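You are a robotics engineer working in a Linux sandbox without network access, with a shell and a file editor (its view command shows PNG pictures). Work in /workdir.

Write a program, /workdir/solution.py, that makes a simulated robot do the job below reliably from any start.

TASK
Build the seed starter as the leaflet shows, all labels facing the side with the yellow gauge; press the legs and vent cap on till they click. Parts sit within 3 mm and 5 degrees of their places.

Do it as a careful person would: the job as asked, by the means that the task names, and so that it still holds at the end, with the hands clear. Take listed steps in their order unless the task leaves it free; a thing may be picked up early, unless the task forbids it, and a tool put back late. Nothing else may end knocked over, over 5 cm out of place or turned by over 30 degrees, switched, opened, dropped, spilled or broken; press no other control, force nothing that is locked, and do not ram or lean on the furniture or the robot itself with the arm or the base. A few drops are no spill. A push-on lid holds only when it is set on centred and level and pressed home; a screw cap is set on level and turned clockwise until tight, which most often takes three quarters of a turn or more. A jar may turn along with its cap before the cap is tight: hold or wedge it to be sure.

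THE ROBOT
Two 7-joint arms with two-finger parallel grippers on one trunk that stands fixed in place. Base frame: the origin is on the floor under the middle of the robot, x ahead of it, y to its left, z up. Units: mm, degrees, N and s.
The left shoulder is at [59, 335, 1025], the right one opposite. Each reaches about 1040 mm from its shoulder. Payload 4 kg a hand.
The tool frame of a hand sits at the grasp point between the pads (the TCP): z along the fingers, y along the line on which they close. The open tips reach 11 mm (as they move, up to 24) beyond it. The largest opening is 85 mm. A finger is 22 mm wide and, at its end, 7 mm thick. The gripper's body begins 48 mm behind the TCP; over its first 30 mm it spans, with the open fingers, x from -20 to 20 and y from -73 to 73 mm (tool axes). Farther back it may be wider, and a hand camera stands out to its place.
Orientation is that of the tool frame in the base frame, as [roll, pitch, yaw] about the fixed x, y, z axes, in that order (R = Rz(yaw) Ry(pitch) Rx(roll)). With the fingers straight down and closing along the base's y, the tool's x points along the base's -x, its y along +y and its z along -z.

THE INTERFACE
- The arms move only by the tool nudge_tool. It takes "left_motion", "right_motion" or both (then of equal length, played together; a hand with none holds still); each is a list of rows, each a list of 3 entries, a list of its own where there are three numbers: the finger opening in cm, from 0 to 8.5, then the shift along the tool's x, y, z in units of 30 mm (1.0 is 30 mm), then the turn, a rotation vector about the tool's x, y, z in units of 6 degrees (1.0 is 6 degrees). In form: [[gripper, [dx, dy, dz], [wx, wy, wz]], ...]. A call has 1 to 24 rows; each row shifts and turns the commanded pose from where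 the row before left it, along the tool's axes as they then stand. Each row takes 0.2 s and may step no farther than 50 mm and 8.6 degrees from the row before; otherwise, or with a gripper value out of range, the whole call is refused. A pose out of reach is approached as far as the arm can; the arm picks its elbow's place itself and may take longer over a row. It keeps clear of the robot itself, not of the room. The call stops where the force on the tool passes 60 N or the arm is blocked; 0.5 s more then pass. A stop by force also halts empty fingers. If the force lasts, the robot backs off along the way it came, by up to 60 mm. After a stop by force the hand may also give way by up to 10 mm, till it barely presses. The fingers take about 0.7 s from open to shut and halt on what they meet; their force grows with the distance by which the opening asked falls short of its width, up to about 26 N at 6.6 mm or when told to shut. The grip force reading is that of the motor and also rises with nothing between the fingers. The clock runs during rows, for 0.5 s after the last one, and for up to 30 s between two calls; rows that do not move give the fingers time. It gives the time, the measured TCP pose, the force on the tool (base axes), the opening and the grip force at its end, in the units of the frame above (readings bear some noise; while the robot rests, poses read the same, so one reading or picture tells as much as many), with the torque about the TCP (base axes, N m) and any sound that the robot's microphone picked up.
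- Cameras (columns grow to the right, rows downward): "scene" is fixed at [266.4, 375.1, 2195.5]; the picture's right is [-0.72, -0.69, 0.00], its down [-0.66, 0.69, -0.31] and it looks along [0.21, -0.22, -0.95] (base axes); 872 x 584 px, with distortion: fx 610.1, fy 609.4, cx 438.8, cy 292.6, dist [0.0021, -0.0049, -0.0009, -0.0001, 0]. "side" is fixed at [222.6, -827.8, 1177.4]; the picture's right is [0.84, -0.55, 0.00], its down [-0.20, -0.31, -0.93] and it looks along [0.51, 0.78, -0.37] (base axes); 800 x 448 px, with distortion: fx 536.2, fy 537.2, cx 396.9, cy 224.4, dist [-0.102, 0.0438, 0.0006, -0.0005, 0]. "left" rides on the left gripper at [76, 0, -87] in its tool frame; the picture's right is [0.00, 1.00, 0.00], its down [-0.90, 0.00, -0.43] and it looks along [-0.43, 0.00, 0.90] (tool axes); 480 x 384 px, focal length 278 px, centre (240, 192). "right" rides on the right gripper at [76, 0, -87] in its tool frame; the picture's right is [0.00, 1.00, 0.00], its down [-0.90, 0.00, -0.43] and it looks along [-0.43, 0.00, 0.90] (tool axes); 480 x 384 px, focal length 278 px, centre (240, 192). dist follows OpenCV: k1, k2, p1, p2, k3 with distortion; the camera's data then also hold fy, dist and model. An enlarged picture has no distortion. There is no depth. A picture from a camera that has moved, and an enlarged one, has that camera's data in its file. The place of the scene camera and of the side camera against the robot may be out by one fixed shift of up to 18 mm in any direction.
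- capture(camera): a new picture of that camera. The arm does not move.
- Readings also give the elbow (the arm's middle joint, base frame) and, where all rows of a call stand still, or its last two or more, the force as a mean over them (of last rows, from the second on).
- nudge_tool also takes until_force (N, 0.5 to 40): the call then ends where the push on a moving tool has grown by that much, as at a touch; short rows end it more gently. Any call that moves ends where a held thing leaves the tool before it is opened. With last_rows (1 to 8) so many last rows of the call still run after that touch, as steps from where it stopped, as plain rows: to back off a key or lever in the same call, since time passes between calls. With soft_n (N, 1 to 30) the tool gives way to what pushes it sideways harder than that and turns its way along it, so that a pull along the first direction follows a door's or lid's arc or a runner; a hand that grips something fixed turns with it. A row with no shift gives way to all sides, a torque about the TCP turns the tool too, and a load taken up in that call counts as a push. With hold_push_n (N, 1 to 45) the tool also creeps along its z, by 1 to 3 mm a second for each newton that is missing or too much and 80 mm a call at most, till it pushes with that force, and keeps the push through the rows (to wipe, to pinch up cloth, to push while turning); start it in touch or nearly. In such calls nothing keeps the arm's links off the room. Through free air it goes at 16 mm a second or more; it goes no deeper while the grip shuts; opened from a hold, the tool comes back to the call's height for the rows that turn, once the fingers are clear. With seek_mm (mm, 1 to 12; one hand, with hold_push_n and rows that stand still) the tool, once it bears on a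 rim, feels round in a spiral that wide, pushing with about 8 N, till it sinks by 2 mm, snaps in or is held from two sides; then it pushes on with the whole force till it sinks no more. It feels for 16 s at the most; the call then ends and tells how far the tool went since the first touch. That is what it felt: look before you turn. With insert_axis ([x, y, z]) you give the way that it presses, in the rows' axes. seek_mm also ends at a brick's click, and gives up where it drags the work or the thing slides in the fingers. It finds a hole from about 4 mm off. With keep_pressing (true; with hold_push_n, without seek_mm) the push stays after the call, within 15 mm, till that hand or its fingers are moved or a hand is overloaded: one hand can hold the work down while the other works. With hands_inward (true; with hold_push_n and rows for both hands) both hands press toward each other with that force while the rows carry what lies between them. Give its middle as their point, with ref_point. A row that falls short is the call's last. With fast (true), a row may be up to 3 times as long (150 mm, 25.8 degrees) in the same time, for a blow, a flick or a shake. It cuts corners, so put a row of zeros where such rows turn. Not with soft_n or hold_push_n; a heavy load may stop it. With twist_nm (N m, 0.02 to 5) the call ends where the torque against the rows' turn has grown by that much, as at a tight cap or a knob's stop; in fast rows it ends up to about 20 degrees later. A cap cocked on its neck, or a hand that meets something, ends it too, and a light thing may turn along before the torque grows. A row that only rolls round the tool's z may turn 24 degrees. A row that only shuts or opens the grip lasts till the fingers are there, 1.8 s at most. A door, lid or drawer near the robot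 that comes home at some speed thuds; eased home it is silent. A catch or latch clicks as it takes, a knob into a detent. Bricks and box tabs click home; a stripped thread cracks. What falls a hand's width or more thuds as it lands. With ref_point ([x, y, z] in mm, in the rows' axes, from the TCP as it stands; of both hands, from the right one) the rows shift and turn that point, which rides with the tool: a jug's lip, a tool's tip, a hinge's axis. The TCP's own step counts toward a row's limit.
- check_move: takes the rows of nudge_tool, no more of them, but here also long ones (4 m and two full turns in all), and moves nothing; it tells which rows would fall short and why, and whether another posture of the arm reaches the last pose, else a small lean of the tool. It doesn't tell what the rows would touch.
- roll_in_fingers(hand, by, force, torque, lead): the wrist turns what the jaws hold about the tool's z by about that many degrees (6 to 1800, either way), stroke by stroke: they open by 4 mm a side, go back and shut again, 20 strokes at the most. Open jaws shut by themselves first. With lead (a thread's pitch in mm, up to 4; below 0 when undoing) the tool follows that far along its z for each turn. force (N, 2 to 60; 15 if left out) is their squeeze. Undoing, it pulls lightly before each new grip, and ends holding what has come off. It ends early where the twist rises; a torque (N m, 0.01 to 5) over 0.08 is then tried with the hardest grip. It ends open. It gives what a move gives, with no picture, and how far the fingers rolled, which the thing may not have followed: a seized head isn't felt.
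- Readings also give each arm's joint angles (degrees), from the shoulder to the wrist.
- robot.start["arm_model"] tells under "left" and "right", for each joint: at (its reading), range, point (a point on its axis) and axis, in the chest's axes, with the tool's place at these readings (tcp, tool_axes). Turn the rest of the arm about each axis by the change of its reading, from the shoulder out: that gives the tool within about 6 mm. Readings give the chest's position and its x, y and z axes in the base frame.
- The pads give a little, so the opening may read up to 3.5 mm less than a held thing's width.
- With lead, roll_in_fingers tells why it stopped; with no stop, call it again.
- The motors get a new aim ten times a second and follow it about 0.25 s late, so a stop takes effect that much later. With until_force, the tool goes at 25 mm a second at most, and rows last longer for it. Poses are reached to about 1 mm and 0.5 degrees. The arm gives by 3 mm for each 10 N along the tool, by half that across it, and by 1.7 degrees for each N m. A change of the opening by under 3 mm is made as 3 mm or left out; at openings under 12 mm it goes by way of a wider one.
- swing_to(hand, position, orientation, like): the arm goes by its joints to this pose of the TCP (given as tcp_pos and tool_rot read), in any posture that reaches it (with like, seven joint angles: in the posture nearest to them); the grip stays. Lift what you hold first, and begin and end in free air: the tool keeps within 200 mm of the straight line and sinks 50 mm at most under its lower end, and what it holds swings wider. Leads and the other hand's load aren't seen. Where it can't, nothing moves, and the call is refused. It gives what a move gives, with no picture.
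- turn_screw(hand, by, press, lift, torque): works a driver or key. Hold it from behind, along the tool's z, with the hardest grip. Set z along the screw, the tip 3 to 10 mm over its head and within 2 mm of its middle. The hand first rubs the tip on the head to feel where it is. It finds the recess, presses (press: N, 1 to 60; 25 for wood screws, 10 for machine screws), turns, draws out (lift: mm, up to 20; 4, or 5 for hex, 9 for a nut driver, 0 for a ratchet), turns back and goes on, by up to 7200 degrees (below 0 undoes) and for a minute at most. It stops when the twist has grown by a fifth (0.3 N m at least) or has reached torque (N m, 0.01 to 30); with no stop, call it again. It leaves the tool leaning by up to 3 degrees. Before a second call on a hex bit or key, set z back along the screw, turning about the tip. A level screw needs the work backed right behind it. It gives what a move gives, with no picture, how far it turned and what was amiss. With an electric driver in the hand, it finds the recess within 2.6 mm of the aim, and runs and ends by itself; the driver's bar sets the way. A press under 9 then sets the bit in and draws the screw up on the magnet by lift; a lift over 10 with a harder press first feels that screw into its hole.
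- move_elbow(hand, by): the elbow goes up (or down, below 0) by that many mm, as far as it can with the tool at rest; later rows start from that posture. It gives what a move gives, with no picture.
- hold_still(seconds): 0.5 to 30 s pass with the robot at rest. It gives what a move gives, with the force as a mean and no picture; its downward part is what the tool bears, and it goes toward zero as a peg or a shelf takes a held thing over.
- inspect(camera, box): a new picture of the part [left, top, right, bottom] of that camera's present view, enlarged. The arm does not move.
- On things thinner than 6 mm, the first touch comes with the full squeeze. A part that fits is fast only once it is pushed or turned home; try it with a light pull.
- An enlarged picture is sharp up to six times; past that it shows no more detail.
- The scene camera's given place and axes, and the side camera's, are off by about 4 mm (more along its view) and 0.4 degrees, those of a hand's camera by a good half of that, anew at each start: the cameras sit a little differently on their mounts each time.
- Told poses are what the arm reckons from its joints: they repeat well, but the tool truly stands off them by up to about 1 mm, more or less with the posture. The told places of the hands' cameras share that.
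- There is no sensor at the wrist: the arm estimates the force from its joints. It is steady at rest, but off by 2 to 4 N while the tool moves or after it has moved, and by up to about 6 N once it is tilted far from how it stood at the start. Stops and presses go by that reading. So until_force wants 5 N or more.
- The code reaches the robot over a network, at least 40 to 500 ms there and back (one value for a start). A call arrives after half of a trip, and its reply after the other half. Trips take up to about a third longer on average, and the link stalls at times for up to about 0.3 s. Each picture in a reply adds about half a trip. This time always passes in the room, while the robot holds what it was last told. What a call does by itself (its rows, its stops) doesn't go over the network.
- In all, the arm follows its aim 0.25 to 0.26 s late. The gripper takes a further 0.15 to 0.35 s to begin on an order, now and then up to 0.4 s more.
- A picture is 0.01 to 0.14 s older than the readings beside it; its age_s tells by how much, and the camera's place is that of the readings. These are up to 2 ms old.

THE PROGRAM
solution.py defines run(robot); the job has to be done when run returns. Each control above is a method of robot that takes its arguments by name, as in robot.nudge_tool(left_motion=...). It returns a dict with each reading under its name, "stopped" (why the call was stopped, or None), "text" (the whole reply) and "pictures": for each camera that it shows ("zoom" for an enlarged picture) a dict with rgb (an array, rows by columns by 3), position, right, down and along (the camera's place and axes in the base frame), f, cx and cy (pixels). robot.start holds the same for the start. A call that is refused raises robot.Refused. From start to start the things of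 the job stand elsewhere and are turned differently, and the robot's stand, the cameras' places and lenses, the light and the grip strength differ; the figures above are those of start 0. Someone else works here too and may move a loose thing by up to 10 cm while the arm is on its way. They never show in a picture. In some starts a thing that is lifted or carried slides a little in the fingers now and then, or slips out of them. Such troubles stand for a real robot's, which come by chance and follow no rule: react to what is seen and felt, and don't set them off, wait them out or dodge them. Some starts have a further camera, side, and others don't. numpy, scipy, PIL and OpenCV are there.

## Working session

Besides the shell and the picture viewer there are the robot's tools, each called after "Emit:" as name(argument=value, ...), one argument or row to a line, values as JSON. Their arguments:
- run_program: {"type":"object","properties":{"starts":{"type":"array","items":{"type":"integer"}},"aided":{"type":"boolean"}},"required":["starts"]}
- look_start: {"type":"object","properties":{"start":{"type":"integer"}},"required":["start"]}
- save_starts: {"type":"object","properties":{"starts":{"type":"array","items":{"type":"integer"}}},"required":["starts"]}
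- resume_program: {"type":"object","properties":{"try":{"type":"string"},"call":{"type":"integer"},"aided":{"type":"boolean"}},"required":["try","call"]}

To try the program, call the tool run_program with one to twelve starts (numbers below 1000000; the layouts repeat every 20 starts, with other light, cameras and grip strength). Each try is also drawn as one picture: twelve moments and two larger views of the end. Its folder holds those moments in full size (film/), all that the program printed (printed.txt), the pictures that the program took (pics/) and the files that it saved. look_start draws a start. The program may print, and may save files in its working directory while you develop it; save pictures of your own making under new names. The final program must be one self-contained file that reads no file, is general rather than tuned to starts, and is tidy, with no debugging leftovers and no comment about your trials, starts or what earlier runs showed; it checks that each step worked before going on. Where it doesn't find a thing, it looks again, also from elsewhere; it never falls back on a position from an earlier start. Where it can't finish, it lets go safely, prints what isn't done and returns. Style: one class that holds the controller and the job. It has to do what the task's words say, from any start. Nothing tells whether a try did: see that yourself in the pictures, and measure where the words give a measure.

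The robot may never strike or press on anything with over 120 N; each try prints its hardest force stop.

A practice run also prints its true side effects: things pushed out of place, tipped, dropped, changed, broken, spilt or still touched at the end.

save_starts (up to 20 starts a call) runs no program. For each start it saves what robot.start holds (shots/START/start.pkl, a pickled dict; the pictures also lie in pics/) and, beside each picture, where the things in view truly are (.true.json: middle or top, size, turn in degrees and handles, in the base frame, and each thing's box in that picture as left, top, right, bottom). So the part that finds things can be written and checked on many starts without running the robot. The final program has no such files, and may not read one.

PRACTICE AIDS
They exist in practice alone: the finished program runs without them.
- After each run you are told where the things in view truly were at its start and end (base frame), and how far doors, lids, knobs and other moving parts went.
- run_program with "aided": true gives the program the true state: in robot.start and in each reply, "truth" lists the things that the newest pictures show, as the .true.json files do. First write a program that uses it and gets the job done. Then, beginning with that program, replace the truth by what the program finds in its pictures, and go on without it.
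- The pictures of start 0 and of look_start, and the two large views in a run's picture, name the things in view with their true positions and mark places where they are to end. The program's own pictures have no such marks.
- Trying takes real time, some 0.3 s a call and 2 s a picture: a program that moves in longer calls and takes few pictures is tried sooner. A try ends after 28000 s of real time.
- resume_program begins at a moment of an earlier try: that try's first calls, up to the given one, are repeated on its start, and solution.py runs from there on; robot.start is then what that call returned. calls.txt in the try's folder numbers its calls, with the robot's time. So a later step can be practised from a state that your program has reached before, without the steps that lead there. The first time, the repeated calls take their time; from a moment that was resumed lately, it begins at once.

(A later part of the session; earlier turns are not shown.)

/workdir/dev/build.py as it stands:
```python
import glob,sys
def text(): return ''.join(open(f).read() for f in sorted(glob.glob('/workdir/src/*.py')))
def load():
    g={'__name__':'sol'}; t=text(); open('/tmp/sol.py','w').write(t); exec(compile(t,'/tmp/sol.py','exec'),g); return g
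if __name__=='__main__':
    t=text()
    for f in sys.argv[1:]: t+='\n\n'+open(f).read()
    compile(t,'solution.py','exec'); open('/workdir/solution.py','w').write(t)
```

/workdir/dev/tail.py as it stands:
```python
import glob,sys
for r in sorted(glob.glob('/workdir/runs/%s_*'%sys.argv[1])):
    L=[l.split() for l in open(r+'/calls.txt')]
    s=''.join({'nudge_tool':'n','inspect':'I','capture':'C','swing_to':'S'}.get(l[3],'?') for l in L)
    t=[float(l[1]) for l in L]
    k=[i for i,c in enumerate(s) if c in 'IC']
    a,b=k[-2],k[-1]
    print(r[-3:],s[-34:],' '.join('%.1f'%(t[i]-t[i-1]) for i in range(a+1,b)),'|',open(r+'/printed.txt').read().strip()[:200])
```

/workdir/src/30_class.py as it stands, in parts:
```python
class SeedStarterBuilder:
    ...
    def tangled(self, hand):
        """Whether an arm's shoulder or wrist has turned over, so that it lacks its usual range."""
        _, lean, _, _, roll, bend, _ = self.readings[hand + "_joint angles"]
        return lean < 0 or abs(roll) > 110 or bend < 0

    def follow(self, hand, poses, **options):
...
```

Emit:
run_program(
  starts=[137,138,141,142,145,11],
  aided=true,
)

```text
start 137: the program ran to its end; ended at 1409 s after 632 calls; force stops 0; side effects: none; picture: runs/058_start137/film.png
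truly, at the start (base frame, mm): pot deck middle [616.0, -300.0, 760.0], turned -78.0 degrees; sown pot middle [525.0, 521.0, 770.0], turned 95.0 degrees; sown pot middle [419.0, 299.0, 770.0], turned -150.0 degrees; sown pot middle [351.0, 107.0, 770.0], turned 101.0 degrees; sown pot middle [577.0, 239.0, 770.0], turned -80.0 degrees; sown pot middle [409.0, 215.0, 770.0], turned -149.0 degrees; sown pot middle [715.0, 62.0, 770.0], turned 92.0 degrees; red pot label middle [458.0, -321.0, 786.0], turned -84.0 degrees; yellow pot label middle [445.0, -208.0, 786.0], turned -84.0 degrees; blue pot label middle [454.0, -284.0, 786.0], turned -84.0 degrees; red pot label middle [449.0, -246.0, 786.0], turned -84.0 degrees; yellow pot label middle [462.0, -359.0, 786.0], turned -84.0 degrees; blue pot label middle [466.0, -397.0, 786.0], turned -84.0 degrees; humidity dome middle [698.0, 428.0, 794.0], turned -173.0 degrees; deck leg middle [366.0, -427.0, 748.0], turned -131.0 degrees; deck leg middle [665.0, -61.0, 748.0], turned 60.0 degrees
truly, at the end (base frame, mm): pot deck middle [516.0, 18.0, 791.0], turned 90.0 degrees; sown pot middle [480.0, -42.0, 774.0], turned -90.0 degrees; sown pot middle [480.0, 18.0, 774.0], turned 90.0 degrees; sown pot middle [551.0, -42.0, 774.0], turned 90.0 degrees; sown pot middle [551.0, 78.0, 774.0], turned -90.0 degrees; sown pot middle [480.0, 78.0, 774.0], turned -90.0 degrees; sown pot middle [552.0, 18.0, 774.0], turned 90.0 degrees; red pot label middle [479.0, 78.0, 812.0], turned -90.0 degrees; yellow pot label middle [552.0, 16.0, 812.0], turned -88.0 degrees; blue pot label middle [551.0, -42.0, 812.0], turned -90.0 degrees; red pot label middle [551.0, 78.0, 812.0], turned -90.0 degrees; yellow pot label middle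 [480.0, 17.0, 812.0], turned -89.0 degrees; blue pot label middle [480.0, -42.0, 812.0], turned -90.0 degrees; humidity dome middle [516.0, 18.0, 845.0], turned -91.0 degrees; deck leg middle [466.0, -84.0, 769.0], turned -119.0 degrees; deck leg middle [566.0, 120.0, 769.0], turned 0.0 degrees

start 138: the program ran to its end; ended at 1188 s after 572 calls; force stops 0; side effects: none; picture: runs/058_start138/film.png
truly, at the start (base frame, mm): pot deck middle [664.0, -333.0, 760.0], turned -102.0 degrees; sown pot middle [403.0, 539.0, 770.0], turned -72.0 degrees; sown pot middle [404.0, 406.0, 770.0], turned -92.0 degrees; sown pot middle [740.0, 151.0, 770.0], turned -32.0 degrees; sown pot middle [490.0, 487.0, 770.0], turned 104.0 degrees; sown pot middle [506.0, 310.0, 770.0], turned 178.0 degrees; sown pot middle [714.0, 67.0, 770.0], turned 86.0 degrees; red pot label middle [507.0, -314.0, 786.0], turned -87.0 degrees; yellow pot label middle [501.0, -200.0, 786.0], turned -87.0 degrees; blue pot label middle [505.0, -276.0, 786.0], turned -87.0 degrees; red pot label middle [503.0, -238.0, 786.0], turned -87.0 degrees; yellow pot label middle [509.0, -352.0, 786.0], turned -87.0 degrees; blue pot label middle [511.0, -390.0, 786.0], turned -87.0 degrees; humidity dome middle [768.0, 357.0, 794.0], turned -87.0 degrees; deck leg middle [442.0, -249.0, 748.0], turned 5.0 degrees; deck leg middle [373.0, -277.0, 748.0], turned 76.0 degrees
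truly, at the end (base frame, mm): pot deck middle [565.0, 71.0, 791.0], turned -91.0 degrees; sown pot middle [528.0, 11.0, 774.0], turned 90.0 degrees; sown pot middle [529.0, 131.0, 774.0], turned 90.0 degrees; sown pot middle [601.0, 70.0, 774.0], turned -90.0 degrees; sown pot middle [529.0, 71.0, 774.0], turned -90.0 degrees; sown pot middle [600.0, 10.0, 774.0], turned 90.0 degrees; sown pot middle [601.0, 130.0, 774.0], turned 90.0 degrees; red pot label middle [529.0, 131.0, 812.0], turned -90.0 degrees; yellow pot label middle [600.0, 71.0, 812.0], turned -90.0 degrees; blue pot label middle [601.0, 11.0, 812.0], turned -91.0 degrees; red pot label middle [601.0, 131.0, 812.0], turned -90.0 degrees; yellow pot label middle [528.0, 71.0, 812.0], turned -90.0 degrees; blue pot label middle [529.0, 11.0, 812.0], turned -91.0 degrees; humidity dome middle [566.0, 71.0, 845.0], turned -90.0 degrees; deck leg middle [515.0, -31.0, 769.0], turned -8.0 degrees; deck leg middle [515.0, 173.0, 769.0], turned 1.0 degrees

start 141: the program ran to its end; ended at 1080 s after 548 calls; force stops 0; side effects: none; picture: runs/058_start141/film.png
truly, at the start (base frame, mm): pot deck middle [735.0, -441.0, 760.0], turned 91.0 degrees; sown pot middle [475.0, 158.0, 770.0], turned 88.0 degrees; sown pot middle [582.0, 444.0, 770.0], turned 90.0 degrees; sown pot middle [569.0, 204.0, 770.0], turned -1.0 degrees; sown pot middle [462.0, 319.0, 770.0], turned -11.0 degrees; sown pot middle [543.0, 315.0, 770.0], turned -102.0 degrees; sown pot middle [775.0, 68.0, 770.0], turned 97.0 degrees; red pot label middle [571.0, -405.0, 786.0], turned -96.0 degrees; yellow pot label middle [583.0, -291.0, 786.0], turned -96.0 degrees; blue pot label middle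 [575.0, -367.0, 786.0], turned -96.0 degrees; red pot label middle [579.0, -329.0, 786.0], turned -96.0 degrees; yellow pot label middle [567.0, -443.0, 786.0], turned -96.0 degrees; blue pot label middle [564.0, -480.0, 786.0], turned -96.0 degrees; humidity dome middle [801.0, 295.0, 794.0], turned -151.0 degrees; deck leg middle [490.0, -461.0, 748.0], turned -79.0 degrees; deck leg middle [528.0, -230.0, 748.0], turned -22.0 degrees
truly, at the end (base frame, mm): pot deck middle [616.0, -29.0, 791.0], turned -90.0 degrees; sown pot middle [652.0, -90.0, 774.0], turned 90.0 degrees; sown pot middle [580.0, -90.0, 774.0], turned -90.0 degrees; sown pot middle [652.0, -30.0, 774.0], turned -90.0 degrees; sown pot middle [580.0, -30.0, 774.0], turned -90.0 degrees; sown pot middle [579.0, 30.0, 774.0], turned 90.0 degrees; sown pot middle [652.0, 31.0, 774.0], turned 91.0 degrees; red pot label middle [579.0, 29.0, 812.0], turned -90.0 degrees; yellow pot label middle [651.0, -29.0, 812.0], turned -90.0 degrees; blue pot label middle [652.0, -90.0, 812.0], turned -90.0 degrees; red pot label middle [652.0, 32.0, 812.0], turned -89.0 degrees; yellow pot label middle [580.0, -30.0, 812.0], turned -90.0 degrees; blue pot label middle [580.0, -91.0, 812.0], turned -90.0 degrees; humidity dome middle [616.0, -30.0, 845.0], turned -90.0 degrees; deck leg middle [566.0, -133.0, 769.0], turned -1.0 degrees; deck leg middle [666.0, -132.0, 769.0], turned 1.0 degrees

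start 142: the program ran to its end; ended at 1219 s after 569 calls; force stops 0; side effects: none; picture: runs/058_start142/film.png
truly, at the start (base frame, mm): pot deck middle [581.0, -190.0, 760.0], turned -88.0 degrees; sown pot middle [337.0, 255.0, 770.0], turned -81.0 degrees; sown pot middle [682.0, 314.0, 770.0], turned 70.0 degrees; sown pot middle [433.0, 470.0, 770.0], turned -47.0 degrees; sown pot middle [482.0, 615.0, 770.0], turned 106.0 degrees; sown pot middle [351.0, 483.0, 770.0], turned -80.0 degrees; sown pot middle [457.0, 345.0, 770.0], turned 72.0 degrees; red pot label middle [444.0, -186.0, 786.0], turned -94.0 degrees; yellow pot label middle [453.0, -72.0, 786.0], turned -94.0 degrees; blue pot label middle [447.0, -148.0, 786.0], turned -94.0 degrees; red pot label middle [450.0, -110.0, 786.0], turned -94.0 degrees; yellow pot label middle [442.0, -223.0, 786.0], turned -94.0 degrees; blue pot label middle [439.0, -261.0, 786.0], turned -94.0 degrees; humidity dome middle [669.0, 500.0, 794.0], turned -153.0 degrees; deck leg middle [321.0, -183.0, 748.0], turned 65.0 degrees; deck leg middle [308.0, 81.0, 748.0], turned -107.0 degrees
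truly, at the end (base frame, mm): pot deck middle [516.0, 121.0, 791.0], turned -90.0 degrees; sown pot middle [552.0, 61.0, 774.0], turned -90.0 degrees; sown pot middle [552.0, 181.0, 774.0], turned -90.0 degrees; sown pot middle [480.0, 181.0, 774.0], turned -90.0 degrees; sown pot middle [480.0, 61.0, 774.0], turned -90.0 degrees; sown pot middle [480.0, 121.0, 774.0], turned 90.0 degrees; sown pot middle [552.0, 121.0, 774.0], turned -90.0 degrees; red pot label middle [480.0, 181.0, 812.0], turned -90.0 degrees; yellow pot label middle [551.0, 121.0, 812.0], turned -90.0 degrees; blue pot label middle [551.0, 61.0, 812.0], turned -90.0 degrees; red pot label middle [551.0, 180.0, 812.0], turned -90.0 degrees; yellow pot label middle [479.0, 121.0, 812.0], turned -90.0 degrees; blue pot label middle [480.0, 61.0, 812.0], turned -90.0 degrees; humidity dome middle [518.0, 121.0, 845.0], turned -90.0 degrees; deck leg middle [466.0, 19.0, 769.0], turned 29.0 degrees; deck leg middle [566.0, 222.0, 769.0], turned 15.0 degrees

start 145: the program ran to its end; ended at 1421 s after 594 calls; force stops 0; side effects: none; picture: runs/058_start145/film.png
truly, at the start (base frame, mm): pot deck middle [682.0, -401.0, 759.0], turned -112.0 degrees; sown pot middle [443.0, 415.0, 770.0], turned -162.0 degrees; sown pot middle [420.0, 186.0, 770.0], turned 24.0 degrees; sown pot middle [408.0, 72.0, 770.0], turned 90.0 degrees; sown pot middle [642.0, 489.0, 770.0], turned 11.0 degrees; sown pot middle [415.0, 282.0, 770.0], turned -64.0 degrees; sown pot middle [509.0, 211.0, 770.0], turned -55.0 degrees; red pot label middle [477.0, -317.0, 786.0], turned -88.0 degrees; yellow pot label middle [473.0, -203.0, 786.0], turned -88.0 degrees; blue pot label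 middle [476.0, -279.0, 786.0], turned -88.0 degrees; red pot label middle [474.0, -241.0, 786.0], turned -88.0 degrees; yellow pot label middle [479.0, -355.0, 786.0], turned -88.0 degrees; blue pot label middle [480.0, -393.0, 786.0], turned -88.0 degrees; humidity dome middle [645.0, 282.0, 794.0], turned -90.0 degrees; deck leg middle [453.0, -527.0, 748.0], turned -44.0 degrees; deck leg middle [389.0, -213.0, 748.0], turned 19.0 degrees
truly, at the end (base frame, mm): pot deck middle [566.0, -29.0, 791.0], turned -90.0 degrees; sown pot middle [530.0, -30.0, 774.0], turned 90.0 degrees; sown pot middle [602.0, -30.0, 774.0], turned -90.0 degrees; sown pot middle [602.0, 30.0, 774.0], turned 90.0 degrees; sown pot middle [530.0, -90.0, 774.0], turned -90.0 degrees; sown pot middle [530.0, 30.0, 774.0], turned -90.0 degrees; sown pot middle [602.0, -90.0, 774.0], turned -90.0 degrees; red pot label middle [531.0, 31.0, 812.0], turned -90.0 degrees; yellow pot label middle [602.0, -31.0, 812.0], turned -90.0 degrees; blue pot label middle [602.0, -89.0, 812.0], turned -90.0 degrees; red pot label middle [602.0, 30.0, 812.0], turned -90.0 degrees; yellow pot label middle [530.0, -30.0, 812.0], turned -90.0 degrees; blue pot label middle [530.0, -90.0, 812.0], turned -90.0 degrees; humidity dome middle [567.0, -30.0, 845.0], turned -90.0 degrees; deck leg middle [516.0, -132.0, 769.0], turned -119.0 degrees; deck leg middle [616.0, -132.0, 769.0], turned -1.0 degrees

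start 11: the program ran to its end; ended at 1391 s after 611 calls; force stops 0; side effects: none; picture: runs/058_start11/film.png
truly, at the start (base frame, mm): pot deck middle [748.0, -326.0, 760.0], turned 44.0 degrees; sown pot middle [480.0, 583.0, 770.0], turned -84.0 degrees; sown pot middle [543.0, 378.0, 770.0], turned 174.0 degrees; sown pot middle [492.0, 488.0, 770.0], turned -131.0 degrees; sown pot middle [628.0, 552.0, 770.0], turned -99.0 degrees; sown pot middle [475.0, 267.0, 770.0], turned 83.0 degrees; sown pot middle [546.0, 283.0, 770.0], turned -85.0 degrees; red pot label middle [546.0, -261.0, 786.0], turned -90.0 degrees; yellow pot label middle [546.0, -147.0, 786.0], turned -90.0 degrees; blue pot label middle [546.0, -223.0, 786.0], turned -90.0 degrees; red pot label middle [546.0, -185.0, 786.0], turned -90.0 degrees; yellow pot label middle [546.0, -299.0, 786.0], turned -90.0 degrees; blue pot label middle [546.0, -337.0, 786.0], turned -90.0 degrees; humidity dome middle [712.0, 367.0, 794.0], turned -80.0 degrees; deck leg middle [451.0, -339.0, 748.0], turned 110.0 degrees; deck leg middle [494.0, -338.0, 748.0], turned -92.0 degrees
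truly, at the end (base frame, mm): pot deck middle [615.0, 68.0, 791.0], turned 90.0 degrees; sown pot middle [580.0, 9.0, 774.0], turned 90.0 degrees; sown pot middle [651.0, 9.0, 774.0], turned 90.0 degrees; sown pot middle [579.0, 129.0, 774.0], turned 90.0 degrees; sown pot middle [579.0, 68.0, 774.0], turned 90.0 degrees; sown pot middle [651.0, 69.0, 774.0], turned 90.0 degrees; sown pot middle [651.0, 129.0, 774.0], turned -90.0 degrees; red pot label middle [579.0, 129.0, 812.0], turned -90.0 degrees; yellow pot label middle [651.0, 68.0, 812.0], turned -90.0 degrees; blue pot label middle [651.0, 10.0, 812.0], turned -90.0 degrees; red pot label middle [652.0, 128.0, 812.0], turned -90.0 degrees; yellow pot label middle [580.0, 68.0, 812.0], turned -90.0 degrees; blue pot label middle [580.0, 9.0, 812.0], turned -90.0 degrees; humidity dome middle [617.0, 69.0, 845.0], turned -90.0 degrees; deck leg middle [666.0, 171.0, 769.0], turned 29.0 degrees; deck leg middle [566.0, -33.0, 769.0], turned 16.0 degrees
```

```bash
cd /workdir; python dev/tail.py 058; for r in runs/058_*; do echo == $r; grep -E "TANGLED|GLIDE|FAIL|NOTE|REFUSED" $r/log.txt | cut -c1-170 | head -14; done; python dev/build.py; cmp solution.py dev/solution_final7.py && echo clean7
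```

```text
t11 nInInSnnnInnnnnnnIInnnnnnnnnnInnnn 1.6 1.0 5.9 1.1 1.3 1.2 1.0 1.4 1.2 2.1 | 
137 InInInInnnSnnInnnnnnnICnnnnnnnnInS 1.4 5.8 1.2 1.4 0.9 1.7 1.3 1.6 | 
138 nInInInSnnnInnnnnnnIInnnnnnnnnnInS 1.9 0.8 5.7 0.9 1.0 0.9 0.8 1.1 1.0 1.9 | 
141 nnInInSnnnInnnnnnnnnICnnnnnnnnnInS 1.5 5.5 1.0 1.0 1.0 0.8 1.2 1.0 1.2 | 
142 SnnInSnnnInnInnnnnnnIInnnnnnnnnInS 1.8 5.5 1.5 1.1 0.9 1.7 1.1 1.0 1.5 | 
145 nInnInInSnnInnnnnnnnIInnnnnnnnnInS 2.3 6.0 1.4 1.4 1.4 1.2 1.4 1.5 1.8 | 
== runs/058_start11
    TANGLED left [-109.1, -62.4, -120.2, 51.9, -46.0, 77.3, -24.2]
      GLIDE left to [599.4 69.5 792.3 | yaw 45.0 tilt 170.0] at [512.7 11.0 816.5 | yaw 29.4 tilt 170.0] F [ 0.6 -0.3  0.5] j [-113.4, -55.3, -125.5, 85.2, -41.5, 56.3, -
      FAIL carrying the leg
    TANGLED left [-111.6, -50.0, -120.4, 80.5, -37.1, 65.7, -37.6]
    GLIDE right to [616.3 67.5 830.2 | yaw 90.1 tilt 170.0] at [627.8 -132.1 863.0 | yaw 68.8 tilt 171.2] F [ 0.  -1.2 -2.3] j [-4.2, 51.4, -40.9, 74.2, 29.9, 58.5, 31.4]
    FAIL carrying the deck
    TANGLED right [-43.2, 55.3, -54.7, 87.0, 169.8, -45.5, -90.5]
    TANGLED left [132.0, -67.5, 87.0, 64.6, 23.8, 83.2, 68.3]
REFUSED swing_to it found no way there; nothing moved
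== runs/058_start137
    GLIDE left to [418.6 299.1 836.5 | yaw 30.1 tilt 179.9] at [419.0 299.2 836.3 | yaw 30.1 tilt 179.6] F [-0.1 -2.4  0.2] j [-17.2, 29.2, -29.3, 118.7, 22.5, 37.7, -57.
    FAIL lifting the pot
    GLIDE right to [459.4 -358.7 921.3 | yaw 96.1 tilt 179.7] at [459.1 -358.5 913.7 | yaw 96.3 tilt 179.9] F [-1.9  0.4 -1.7] j [-33.8, 27.2, -41.6, 105.8, 21.8, 55.0, 7
    FAIL lifting the yellow label
      NOTE left hand out of reach, approached as far as the arm can: row 12 (row 12: the arm would meet the other arm; short by 22.0 mm and 2.0 degrees)
      NOTE left hand out of reach, approached as far as the arm can: row 1 (row 1: the arm would meet the other arm; short by 12.0 mm and 1.0 degrees)
      NOTE left hand out of reach, approached as far as the arm can: row 1 (row 1: the arm would meet the other arm; short by 12.0 mm and 1.0 degrees)
      GLIDE left to [321.6 -358.4 890.3 | yaw -0.0 tilt 130.0] at [302.8 -246.8 907.7 | yaw 6.8 tilt 135.5] F [-2.5  0.3  1.1] j [-90.3, -52.0, -170.4, 68.0, 40.7, 67.1, 
    NOTE left hand out of reach, approached as far as the arm can: row 2 (row 2: the arm would meet the other arm; short by 25.0 mm and 2.0 degrees)
    NOTE left hand out of reach, approached as far as the arm can: row 1 (row 1: the arm would meet the other arm; short by 10.0 mm and 1.0 degrees)
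    GLIDE left to [321.6 -358.4 940.3 | yaw -0.0 tilt 130.0] at [309.4 -260.9 955.3 | yaw 5.5 tilt 134.5] F [-2.7  1.8  1.8] j [-90.5, -50.4, -169.9, 62.4, 40.1, 71.5, -1
    GLIDE right to [460.3 -359.7 922.1 | yaw 95.7 tilt 179.1] at [460.1 -360.0 917.9 | yaw 95.7 tilt 179.1] F [-1.4  0.1 -1.8] j [-35.9, 28.4, -44.5, 104.4, 22.7, 57.4, 7
    FAIL lifting the yellow label
      NOTE left hand out of reach, approached as far as the arm can: row 12 (row 12: the arm would meet the other arm; short by 22.0 mm and 2.0 degrees)
== runs/058_start138
    TANGLED left [-104.8, -68.0, -117.0, 35.0, -56.2, 93.6, -30.0]
    FAIL finding the dome at its place
    TANGLED left [-49.1, 55.6, -31.6, 53.0, 155.1, -77.2, -84.2]
    TANGLED left [126.5, -72.8, 74.3, 76.7, 32.9, 82.3, 57.6]
== runs/058_start141
    TANGLED left [-116.1, -62.4, -134.8, 41.8, -37.1, 76.2, -13.6]
    TANGLED left [37.0, 55.3, -23.6, 50.3, -151.6, -71.3, 122.2]
== runs/058_start142
  TANGLED right [-109.4, -33.9, -136.3, 101.8, -48.9, 35.3, 44.2]
  TANGLED right [-92.6, -54.0, -121.7, 72.5, -24.4, 60.4, -53.6]
    TANGLED right [-91.2, -40.8, -129.6, 93.5, -34.5, 62.6, 135.1]
    FAIL gripping the leg
    TANGLED right [-102.4, -59.6, -134.9, 48.7, -38.0, 83.1, 53.9]
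    TANGLED right [-126.0, -56.8, -132.8, 54.7, -38.3, 81.5, 72.9]
      TANGLED right [-118.3, -45.3, -119.6, 31.8, -39.2, 103.0, -15.3]
      TANGLED right [-74.8, -26.7, -148.9, 92.7, 41.4, 59.5, -98.6]
== runs/058_start145
    GLIDE left to [602.6 30.5 882.2 | yaw -89.8 tilt 180.0] at [602.9 29.9 882.1 | yaw -89.6 tilt 179.9] F [0.8 1.2 0.5] j [11.8, 57.2, -44.2, 57.6, 36.9, 77.5, 40.8] tim
    FAIL carrying the pot
    GLIDE left to [530.9 -90.9 890.5 | yaw -89.9 tilt 180.0] at [435.7 150.1 870.1 | yaw -52.6 tilt 179.7] F [-0.2  2.4 -0.3] j [50.8, 29.9, 35.7, 108.3, -22.4, 48.7, 48.
    FAIL carrying the pot
    GLIDE left to [393.1 158.7 819.7 | yaw 53.6 tilt 147.4] at [393.7 158.3 820.1 | yaw 53.3 tilt 147.9] F [-0.9  1.   0.8] j [88.6, 45.4, 53.3, 121.9, -5.8, 29.1, -92.2]
    FAIL lifting the pot
      TANGLED left [137.3, -57.1, 67.0, 106.3, 48.1, 87.9, 16.1]
    TANGLED left [138.0, -80.0, 61.6, 82.6, 49.3, 80.4, 38.8]
clean7
```

```bash
cd /workdir && for r in 11 138 142; do echo == $r; grep -n -B3 -A3 -E "TANGLED|REFUSED" runs/058_start$r/log.txt | grep -v " f[0-9]* " | cut -c1-170 | head -64; done
```

```text
== 11
172-  < review plan(left cost 9.3 lean 10 w 50 play 16 drop 0 aside)
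173-  > pick leg[506.6 -159.9 749.6 | yaw -109.3 tilt 90.1] plan(left cost 9.3 lean 10 w 50 play 16 drop 0 aside) @187 t=458
174:    TANGLED left [-109.1, -62.4, -120.2, 51.9, -46.0, 77.3, -24.2]
175-    > feel_down left [496.9 -183.4 765.3 | yaw -4.3 tilt 170.0] 4 [-0. -0.  1.] @194 t=490
176-    < feel_down -0.32
177-      miss before [-0.31  0.35] after [-0.01 -0.55] rot [ 0.24 -0.18  0.07] F [-0.6 -1.   1.1] w 65.6
--
184-  > recover @198 t=499
185-  < recover False
186-  > look_round leg [513.89  11.81 761.48] 200 @201 t=503
187:    TANGLED left [-111.6, -50.0, -120.4, 80.5, -37.1, 65.7, -37.6]
188-  < look_round (rec)
189-  > examine leg [435.96  53.09 741.61] @207 t=521
190-    > look_round leg [435.96  53.09 741.61] 66.23 3 @207 t=521
--
257-    IDENT deck @278 ('[656.6 -201.8 759.6 | yaw -17.6 tilt 9.2]', 0.77)
258-    SITS deck False side [  40.8 -271.9  -26. ] high -11.9 turn [  2.1   9.  -17.8]
259-  > pick deck[656.6 -201.8 759.6 | yaw -17.6 tilt 9.2] plan(right cost 0.3 lean 10 w 24 play 16 drop 0 seat) @278 t=701
260:    TANGLED right [-43.2, 55.3, -54.7, 87.0, 169.8, -45.5, -90.5]
261-    > feel_down right [658.8 -204.7 778.3 | yaw 70.7 tilt 166.0] 4 [ 0.15 -0.05  0.99] @285 t=729
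262-    < feel_down 0.82
263-      miss before [ 7.87 -1.35] after [ 0.47 -0.45] rot [-0.17 -0.16 -0.1 ] F [-0.2 -0.1  0.9] w 40.3
--
609-    > tick_off dome[615.0 69.1 791.1 | yaw 0.2 tilt 0.5] dome[615.2 70.4 792.0 | yaw 0.1 tilt 0.0] @580 t=1322
610-> install cap[615.2 70.4 890.0 | yaw 0.1 tilt 0.0] @580 t=1322
611-  > review cap[462.7 -36.5 741.6 | yaw -0.1 tilt 0.0] plan(left cost 0.1 lean 10 w 38 play 16 drop 0 seat) [616.0 69.3 890.0 | yaw 0.2 tilt 0.0] @580 t=1322
612:    TANGLED left [132.0, -67.5, 87.0, 64.6, 23.8, 83.2, 68.3]
614-  < review plan(left cost 0.1 lean 10 w 38 play 16 drop 0 seat)
615-  > pick cap[463.4 -36.9 740.8 | yaw -0.1 tilt 0.1] plan(left cost 0.1 lean 10 w 38 play 16 drop 0 seat) @586 t=1345
--
630-  > check_seat left cap[616.7 69.2 887.9 | yaw 30.3 tilt 0.6] cap[615.2 70.4 890.0 | yaw 0.1 tilt 0.0] @604 t=1376
632-    > tick_off cap[617.0 69.4 890.3 | yaw 30.1 tilt 0.0] cap[615.2 70.4 890.0 | yaw 0.1 tilt 0.0] @606 t=1378
633:REFUSED swing_to it found no way there; nothing moved
634-calls 611
== 138
218-  < review plan(left cost 6.4 lean 10 w 16 play 5 drop 0.0 seat)
219-  > pick leg[366.7 -300.8 748.5 | yaw 75.6 tilt 89.9] plan(left cost 6.4 lean 10 w 16 play 5 drop 0.0 seat) @192 t=450
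220:    TANGLED left [-104.8, -68.0, -117.0, 35.0, -56.2, 93.6, -30.0]
221-    > feel_down left [367.9 -296.0 767.8 | yaw -104.4 tilt 170.1] 4 [-0.  0.  1.] @199 t=485
222-    < feel_down 0.23
223-      miss before [-1.1  -0.28] after [ 0.   -0.28] rot [-0.02  0.01  0.4 ] F [-0.4 -0.3  0.3] w 21.2
--
579-    IDENT dome @514 ('[775.3 439.1 740.0 | yaw 3.2 tilt 0.2]', 0.88)
580-    SITS dome False side [209.  369.4 -50.4] high -49.9 turn [ 0.2 -0.1  3.2]
581-  > pick dome[775.3 439.1 740.0 | yaw 3.2 tilt 0.2] plan(left cost 0.3 lean 20 w 30 play 16 drop 0 seat) @514 t=1049
582:    TANGLED left [-49.1, 55.6, -31.6, 53.0, 155.1, -77.2, -84.2]
583-    > feel_down left [771.8 436.6 854.3 | yaw 33.1 tilt 159.8] 4 [ 0. -0.  1.] @520 t=1082
584-    < feel_down -0.39
585-      miss before [0.44 0.95] after [ 0.04 -0.75] rot [-0.05  0.22 -0.12] F [ 1.2  0.1 -0.6] w 46.0
--
604-    > tick_off dome[565.3 71.1 790.7 | yaw -0.3 tilt 0.5] dome[564.7 69.8 790.5 | yaw 0.0 tilt 0.0] @544 t=1130
605-> install cap[564.7 69.8 888.5 | yaw 0.0 tilt 0.0] @544 t=1130
606-  > review cap[399.3 -33.9 740.0 | yaw -0.0 tilt 0.0] plan(left cost 0.0 lean 0 w 38 play 16 drop 0 seat) [565.9 70.3 888.5 | yaw -0.3 tilt 0.0] @544 t=1130
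607:    TANGLED left [126.5, -72.8, 74.3, 76.7, 32.9, 82.3, 57.6]
609-  < review plan(left cost 0.0 lean 0 w 38 play 16 drop 0 seat)
610-  > pick cap[399.1 -34.0 740.1 | yaw -0.5 tilt 0.0] plan(left cost 0.0 lean 0 w 38 play 16 drop 0 seat) @550 t=1153
== 142
14:  TANGLED right [-109.4, -33.9, -136.3, 101.8, -48.9, 35.3, 44.2]
17:  TANGLED right [-92.6, -54.0, -121.7, 72.5, -24.4, 60.4, -53.6]
--
90-  < review plan(right cost 0.4 lean 0 w 16 play 16 drop 0.0 seat)
91-  > pick leg[284.2 88.5 748.6 | yaw -16.7 tilt 90.0] plan(right cost 0.4 lean 0 w 16 play 16 drop 0.0 seat) @100 t=243
92:    TANGLED right [-91.2, -40.8, -129.6, 93.5, -34.5, 62.6, 135.1]
93-    > feel_down right [290.9 86.4 766.4 | yaw 163.3 tilt 180.0] 4 [-0. -0.  1.] @107 t=266
94-    < feel_down 1.11
95-      miss before [0.53 0.56] after [-0.07  0.26] rot [-0.03 -0.11  0.14] F [-0.5 -2.5  1.6] w 31.4
--
282-  < review plan(right cost 1.6 lean 0 w 50 play 16 drop 0 seat)
283-  > pick pot[338.1 254.0 739.1 | yaw 8.8 tilt 0.2] plan(right cost 1.6 lean 0 w 50 play 16 drop 0 seat) @295 t=666
284:    TANGLED right [-102.4, -59.6, -134.9, 48.7, -38.0, 83.1, 53.9]
285-    > feel_down right [337.9 254.0 808.3 | yaw 98.8 tilt 179.8] 4 [-0. -0.  1.] @302 t=689
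286-    < feel_down -0.51
287-      miss before [ 0.59 -0.35] after [-0.61  0.15] rot [-0.25  0.21 -0.26] F [ 0.5  0.5 -0.2] w 66.2
--
309-    < feel_down 5.62
310-      miss before [0.5  0.28] after [-0.    0.08] rot [-0.03 -0.   -0.02] F [-1.5  0.   1.5] w 49.6
311-  > check_seat right pot[551.3 60.3 744.9 | yaw -0.4 tilt 0.0] pot[551.4 59.7 744.2 | yaw 0.0 tilt 0.0] @313 t=712
312:    TANGLED right [-126.0, -56.8, -132.8, 54.7, -38.3, 81.5, 72.9]
315-      SITS pot True side [0.2 0.2 0.9] high 1.2 turn [-0.6  0.  -0.1]
--
571-      miss before [ 0.85 -0.62] after [ 1.05 -0.12] rot [0.11 0.13 0.22] F [ 0.9 -1.7 -0.4] w 28.9
572-  > check_seat left dome[517.1 120.5 791.7 | yaw -179.8 tilt 0.2] dome[515.4 119.7 790.7 | yaw 0.0 tilt 0.0] @526 t=1112
573-    > look_round dome [516.33 120.42 845.22] 186.77 3 @527 t=1113
574:      TANGLED right [-118.3, -45.3, -119.6, 31.8, -39.2, 103.0, -15.3]
575:      TANGLED right [-74.8, -26.7, -148.9, 92.7, 41.4, 59.5, -98.6]
576-    < look_round (rec,rec,rec)
```

```bash
cd /workdir && n=$(grep -n "FAIL lifting the yellow" runs/058_start137/log.txt | head -1 | cut -d: -f1); sed -n "$((n-10)),$((n+75))p" runs/058_start137/log.txt | grep -v " f[0-9]* " | cut -c1-190; tail -45 runs/058_start11/log.txt | cut -c1-170
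```

```text
  < review plan(right cost 0.2 lean 0 w 2.2 play 16 drop 0 seat)
  > pick yellow label[459.4 -359.0 746.0 | yaw 6.3 tilt 0.0] plan(right cost 0.2 lean 0 w 2.2 play 16 drop 0 seat) @449 t=968
    > feel_down right [459.4 -359.0 826.8 | yaw 96.3 tilt 180.0] 4 [-0. -0.  1.] @452 t=972
    < feel_down -0.36
      miss before [0.25 0.22] after [0.15 0.32] rot [ 0.08  0.21 -0.2 ] F [-1.3 -0.8  1.1] w 18.4
      held w 2.0 F [-1.6  0.3  0.7]
    STOP stopped in row 5 (right hand): the held thing left the tool; the commanded pose is now the measured one
    GLIDE right to [459.4 -358.7 921.3 | yaw 96.1 tilt 179.7] at [459.1 -358.5 913.7 | yaw 96.3 tilt 179.9] F [-1.9  0.4 -1.7] j [-33.8, 27.2, -41.6, 105.8, 21.8, 55.0, 78.9] time_s: 978.2
    FAIL lifting the yellow label
  > recover @455 t=978
  < recover False
  > look_round yellow label [ 459.07 -358.83  760.03] 200 @458 t=982
  < look_round (rec)
  > examine yellow label [ 458.68 -358.42  766.15] @461 t=991
    > look_round yellow label [ 458.68 -358.42  766.15] 80.30 3 @461 t=991
      NOTE left hand out of reach, approached as far as the arm can: row 12 (row 12: the arm would meet the other arm; short by 22.0 mm and 2.0 degrees)
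      NOTE left hand out of reach, approached as far as the arm can: row 1 (row 1: the arm would meet the other arm; short by 12.0 mm and 1.0 degrees)
      NOTE left hand out of reach, approached as far as the arm can: row 1 (row 1: the arm would meet the other arm; short by 12.0 mm and 1.0 degrees)
      GLIDE left to [321.6 -358.4 890.3 | yaw -0.0 tilt 130.0] at [302.8 -246.8 907.7 | yaw 6.8 tilt 135.5] F [-2.5  0.3  1.1] j [-90.3, -52.0, -170.4, 68.0, 40.7, 67.1, -109.2] time_s: 1024
    < look_round (rec,rec,rec)
    > identify (rec,rec,rec) yellow label [ 458.68 -358.42  766.15] @472 t=1024
    < identify yellow label[458.7 -359.0 747.0 | yaw 5.5 tilt 1.0]
    IDENT yellow label @472 ('[458.7 -359.0 747.0 | yaw 5.5 tilt 1.0]', 0.96)
    SITS yellow label False side [ -23.6 -378.1  -25.1] high -24.9 turn [0.5 0.8 5. ]
  > pick yellow label[458.7 -359.0 747.0 | yaw 5.5 tilt 1.0] plan(right cost 0.2 lean 0 w 2.2 play 16 drop 0 seat) @472 t=1024
    NOTE left hand out of reach, approached as far as the arm can: row 2 (row 2: the arm would meet the other arm; short by 25.0 mm and 2.0 degrees)
    NOTE left hand out of reach, approached as far as the arm can: row 1 (row 1: the arm would meet the other arm; short by 10.0 mm and 1.0 degrees)
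    GLIDE left to [321.6 -358.4 940.3 | yaw -0.0 tilt 130.0] at [309.4 -260.9 955.3 | yaw 5.5 tilt 134.5] F [-2.7  1.8  1.8] j [-90.5, -50.4, -169.9, 62.4, 40.1, 71.5, -103.1] time_s: 1029.5
    > feel_down right [459.9 -359.7 827.7 | yaw 95.5 tilt 179.0] 4 [0.01 0.   1.  ] @480 t=1051
    < feel_down -0.10
      miss before [ 0.34 -0.34] after [ 0.04 -0.14] rot [ 0.02  0.2  -0.18] F [-0.6  0.5  0.1] w 18.0
      held w 2.0 F [-0.8  0.   1.2]
    STOP stopped in row 5 (right hand): the held thing left the tool; the commanded pose is now the measured one
    GLIDE right to [460.3 -359.7 922.1 | yaw 95.7 tilt 179.1] at [460.1 -360.0 917.9 | yaw 95.7 tilt 179.1] F [-1.4  0.1 -1.8] j [-35.9, 28.4, -44.5, 104.4, 22.7, 57.4, 77.9] time_s: 1056.3
    FAIL lifting the yellow label
  > recover @483 t=1056
  < recover False
  > look_round yellow label [ 459.46 -359.62  760.03] 200 @486 t=1060
  < look_round (rec)
  > examine yellow label [ 458.34 -357.34  766.15] @489 t=1069
    > look_round yellow label [ 458.34 -357.34  766.15] 80.30 3 @489 t=1069
      NOTE left hand out of reach, approached as far as the arm can: row 12 (row 12: the arm would meet the other arm; short by 22.0 mm and 2.0 degrees)
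      NOTE left hand out of reach, approached as far as the arm can: row 1 (row 1: the arm would meet the other arm; short by 12.0 mm and 1.0 degrees)
      NOTE left hand out of reach, approached as far as the arm can: row 1 (row 1: the arm would meet the other arm; short by 12.0 mm and 1.0 degrees)
      GLIDE left to [321.3 -357.3 890.3 | yaw -0.0 tilt 130.0] at [302.1 -245.1 906.7 | yaw 6.8 tilt 135.4] F [-2.8  1.  -0.9] j [-90.8, -51.7, -171.7, 68.7, 42.0, 67.1, -110.2] time_s: 1103
    < look_round (rec,rec,rec)
    > identify (rec,rec,rec) yellow label [ 458.34 -357.34  766.15] @501 t=1104
    < identify yellow label[458.6 -363.5 748.1 | yaw 6.2 tilt 16.9]
    IDENT yellow label @501 ('[458.6 -363.5 748.1 | yaw 6.2 tilt 16.9]', 0.94)
    SITS yellow label False side [ -25.1 -370.7  -25.7] high -21.8 turn [-16.9  -0.4   5.7]
  > pick yellow label[458.6 -363.5 748.1 | yaw 6.2 tilt 16.9] plan(right cost 0.0 lean 0 w 2.2 play 16 drop 0 seat) @501 t=1104
    NOTE left hand out of reach, approached as far as the arm can: row 2 (row 2: the arm would meet the other arm; short by 24.0 mm and 2.0 degrees)
    NOTE left hand out of reach, approached as far as the arm can: row 1 (row 1: the arm would meet the other arm; short by 10.0 mm and 1.0 degrees)
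    GLIDE left to [321.3 -357.3 940.3 | yaw -0.0 tilt 130.0] at [308.7 -261.2 954.3 | yaw 6.1 tilt 134.8] F [-2.   0.7  0. ] j [-90.6, -50.7, -169.8, 61.8, 39.6, 71.9, -102.7] time_s: 1109.0
    > feel_down right [456.7 -340.1 825.3 | yaw 96.3 tilt 163.1] 4 [0.01 0.   1.  ] @510 t=1131
    < feel_down 0.21
      miss before [-0.13  0.14] after [0.77 0.54] rot [-0.01  0.19  0.09] F [-1.3 -0.1 -0.3] w 17.6
      held w 2.0 F [-1.3 -0.2  0. ]
  > lower_load right yellow label[478.7 19.7 772.0 | yaw -0.0 tilt 0.0] [0.0 0.0 0.0 | yaw 0.0 tilt 0.0] 0 @513 t=1137
    > check_load right @515 t=1143
    > feel_down right [479.3 18.8 848.5 | yaw 90.9 tilt 179.5] 2.50 @518 t=1145
    < feel_down 5.95
      miss before [0.04 0.29] after [ 0.24 -0.71] rot [-0.16  0.05  0.25] F [-1.5 -0.3  1.5] w 2.0
  > check_seat right yellow label[479.6 17.7 772.9 | yaw 0.6 tilt 0.2] yellow label[478.7 19.7 772.0 | yaw -0.0 tilt 0.0] @521 t=1153
      SITS yellow label True side [ 0.6 -0.9  0.9] high 1.0 turn [0.4 1.3 0.8]
      SITS yellow label True side [ 0.6 -0.9  0.9] high 1.0 turn [0.4 1.3 0.8]
    > tick_off yellow label[479.1 18.0 772.9 | yaw 1.2 tilt 1.4] yellow label[478.7 19.7 772.0 | yaw -0.0 tilt 0.0] @523 t=1156
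> install blue label[478.7 -40.3 772.0 | yaw -0.0 tilt 0.0] @523 t=1156
  > review blue label[463.6 -396.8 746.0 | yaw 6.3 tilt 0.0] plan(right cost 0.2 lean 0 w 2.2 play 16 drop 0 seat) [481.0 -42.3 772.0 | yaw -0.1 tilt 0.0] @523 t=1156
  < review plan(right cost 0.2 lean 0 w 2.2 play 16 drop 0 seat)
  > pick blue label[462.8 -397.3 746.0 | yaw 6.0 tilt 0.0] plan(right cost 0.2 lean 0 w 2.2 play 16 drop 0 seat) @525 t=1160
    > feel_down right [462.8 -397.3 826.8 | yaw 96.0 tilt 180.0] 4 [-0. -0.  1.] @528 t=1164
    < feel_down 0.34
      miss before [-0.64  0.25] after [0.36 0.25] rot [0.38 0.24 0.09] F [-0.7  0.1  0.6] w 18.4
      held w 2.0 F [-0.9  0.2  0.8]
  > lower_load right blue label[478.7 -40.3 772.0 | yaw -0.0 tilt 0.0] [-0.0 0.0 0.0 | yaw 0.0 tilt 0.0] 0 @531 t=1170
    > check_load right @532 t=1174
      f191 dome 0.79 [615.5 70.3 866.9 | yaw 0.3 tilt 0.5] d [0.8 0.1 9.7] [0.2 7.5 0. ]
      f192 dome 0.79 [615.5 70.3 866.9 | yaw 0.3 tilt 0.5] d [-0.6  0.1  9.8] [ 0.2 -0.5  0. ]
      f193 dome 0.79 [615.5 70.3 866.9 | yaw 0.3 tilt 0.4] d [-1.9  0.1  9.6] [ 0.2 -8.5  0. ]
      f194 dome 0.39 [599.1 62.2 867.9 | yaw -0.6 tilt 13.0] d [0.9 0.3 8.9] [ 0.8 -3.2 -0.2]
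      f195 dome 0.41 [597.0 61.8 867.6 | yaw -0.8 tilt 14.7] d [0.7 0.3 8.4] [ 1.2 -9.5 -0.2]
    f196 pins 1.00 [616.3 69.6 785.4 | yaw 0.2 tilt 0.1] d [ 0.5 -0.3 -0. ] [-0.  -0.   0.1]
    > feel_down left [612.2 70.2 918.2 | yaw 30.2 tilt 174.6] 2.50 @564 t=1282
    < feel_down 0.74
      miss before [ 0.   -0.11] after [ 0.2  -0.71] rot [-0.23  0.04  0.27] F [ 0.4 -1.9 -0.2] w 30.1
    > feel_down left [617.1 70.0 900.7 | yaw 30.2 tilt 179.5] 2.50 @568 t=1299
    < feel_down 4.72
      miss before [-0.19 -0.67] after [0.01 0.03] rot [ 0.09 -0.01  0.04] F [-0.2 -0.6 -0.2] w 30.1
  UNSEEN 17
  > check_seat left dome[616.3 69.8 791.7 | yaw 0.3 tilt 0.1] dome[615.2 70.4 792.0 | yaw 0.1 tilt 0.0] @571 t=1303
    > look_round dome [616.32  69.56 846.48] 186.77 3 @573 t=1305
    < look_round (rec,rec,rec)
    f197 dome 0.81 [615.0 69.1 791.1 | yaw 0.2 tilt 0.5] d [-0.8 -0.4 -0.8] [-0.1  0.5  0. ]
    f198 dome 0.81 [615.0 69.1 791.1 | yaw 0.2 tilt 0.5] d [-0.8 -0.4 -0.8] [-0.1  0.5  0. ]
      SITS dome True side [-0.8 -0.4 -0.8] high 0.0 turn [-0.1  0.5  0. ]
    > tick_off dome[615.0 69.1 791.1 | yaw 0.2 tilt 0.5] dome[615.2 70.4 792.0 | yaw 0.1 tilt 0.0] @580 t=1322
> install cap[615.2 70.4 890.0 | yaw 0.1 tilt 0.0] @580 t=1322
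  > review cap[462.7 -36.5 741.6 | yaw -0.1 tilt 0.0] plan(left cost 0.1 lean 10 w 38 play 16 drop 0 seat) [616.0 69.3 890.0 | yaw 0.2 tilt 0.0] @580 t=1322
    TANGLED left [132.0, -67.5, 87.0, 64.6, 23.8, 83.2, 68.3]
    f199 cap 0.69 [463.4 -36.9 740.8 | yaw -0.1 tilt 0.1] d [ 0.7 -0.4 -0.8] [0.1 0.1 0. ]
  < review plan(left cost 0.1 lean 10 w 38 play 16 drop 0 seat)
  > pick cap[463.4 -36.9 740.8 | yaw -0.1 tilt 0.1] plan(left cost 0.1 lean 10 w 38 play 16 drop 0 seat) @586 t=1345
    > feel_down left [461.9 -36.0 767.4 | yaw -30.1 tilt 170.1] 4 [0. 0. 1.] @589 t=1350
    < feel_down -0.21
      miss before [-0.33  0.45] after [ 0.17 -0.15] rot [-0.12 -0.27  0.21] F [-0.5 -0.5 -1.1] w 54.4
      held w 37.8 F [-0.1 -1.  -2.1]
  > lower_load left cap[615.2 70.4 890.0 | yaw 0.1 tilt 0.0] [0.0 0.0 0.0 | yaw 30.0 tilt 0.0] 0 @592 t=1356
    > check_load left @593 t=1360
      f200 cap 0.94 [581.1 68.1 915.8 | yaw 30.4 tilt 0.4] d [-0.3 -0.  -0. ] [0.  0.2 0. ]
    f201 dome 0.79 [616.9 69.4 791.4 | yaw 0.2 tilt 0.3] d [ 0.6  0.2 -0.6] [-0.1 -0.3 -0. ]
    > feel_down left [615.7 69.7 912.3 | yaw 0.1 tilt 169.8] 1.20 @597 t=1363
    < feel_down 6.15
      miss before [-0.67  0.04] after [0.43 0.54] rot [-0.47  0.08  0.17] F [-0.7 -0.7  1.7] w 37.8
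  > press left @598 t=1369
    HEARD snap @601
    pressed [ 0.  -0.5 -1.4] rot [ 0.  -0.4 -0. ] F [-1.  -0.5  4.3] w 37.8
  > check_seat left cap[616.7 69.2 887.9 | yaw 30.3 tilt 0.6] cap[615.2 70.4 890.0 | yaw 0.1 tilt 0.0] @604 t=1376
    f202 cap 1.00 [617.0 69.4 890.3 | yaw 30.1 tilt 0.0] d [ 0.7 -0.2  0.3] [-0. -0. -0.]
    > tick_off cap[617.0 69.4 890.3 | yaw 30.1 tilt 0.0] cap[615.2 70.4 890.0 | yaw 0.1 tilt 0.0] @606 t=1378
REFUSED swing_to it found no way there; nothing moved
calls 611
```

```bash
cd /workdir && python - <<'EOF'
def sub(f,a,b,n=1):
    s=open(f).read(); assert s.count(a)==n,(f,a,s.count(a)); open(f,'w').write(s.replace(a,b))
sub('src/30_class.py','''        _, lean, _, _, roll, bend, _ = self.readings[hand + "_joint angles"]
        return lean < 0 or abs(roll) > 110 or bend < 0
''','''        swing, lean, _, _, roll, bend, _ = self.readings[hand + "_joint angles"]
        return lean < 0 < swing or abs(roll) > 110 or bend < 0
''')
EOF
python dev/build.py && awk 'length>100' solution.py; cp solution.py dev/solution_final7.py; python -c "import ast;ast.parse(open('solution.py').read())"; grep -n "open(\|pickle\|truth\|print(" solution.py; tail -4 solution.py
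```

```text
2264:            print(f"Failed in {trouble}. Not in place: {left}.")


def run(robot):
    SeedStarterBuilder(robot).build()
```

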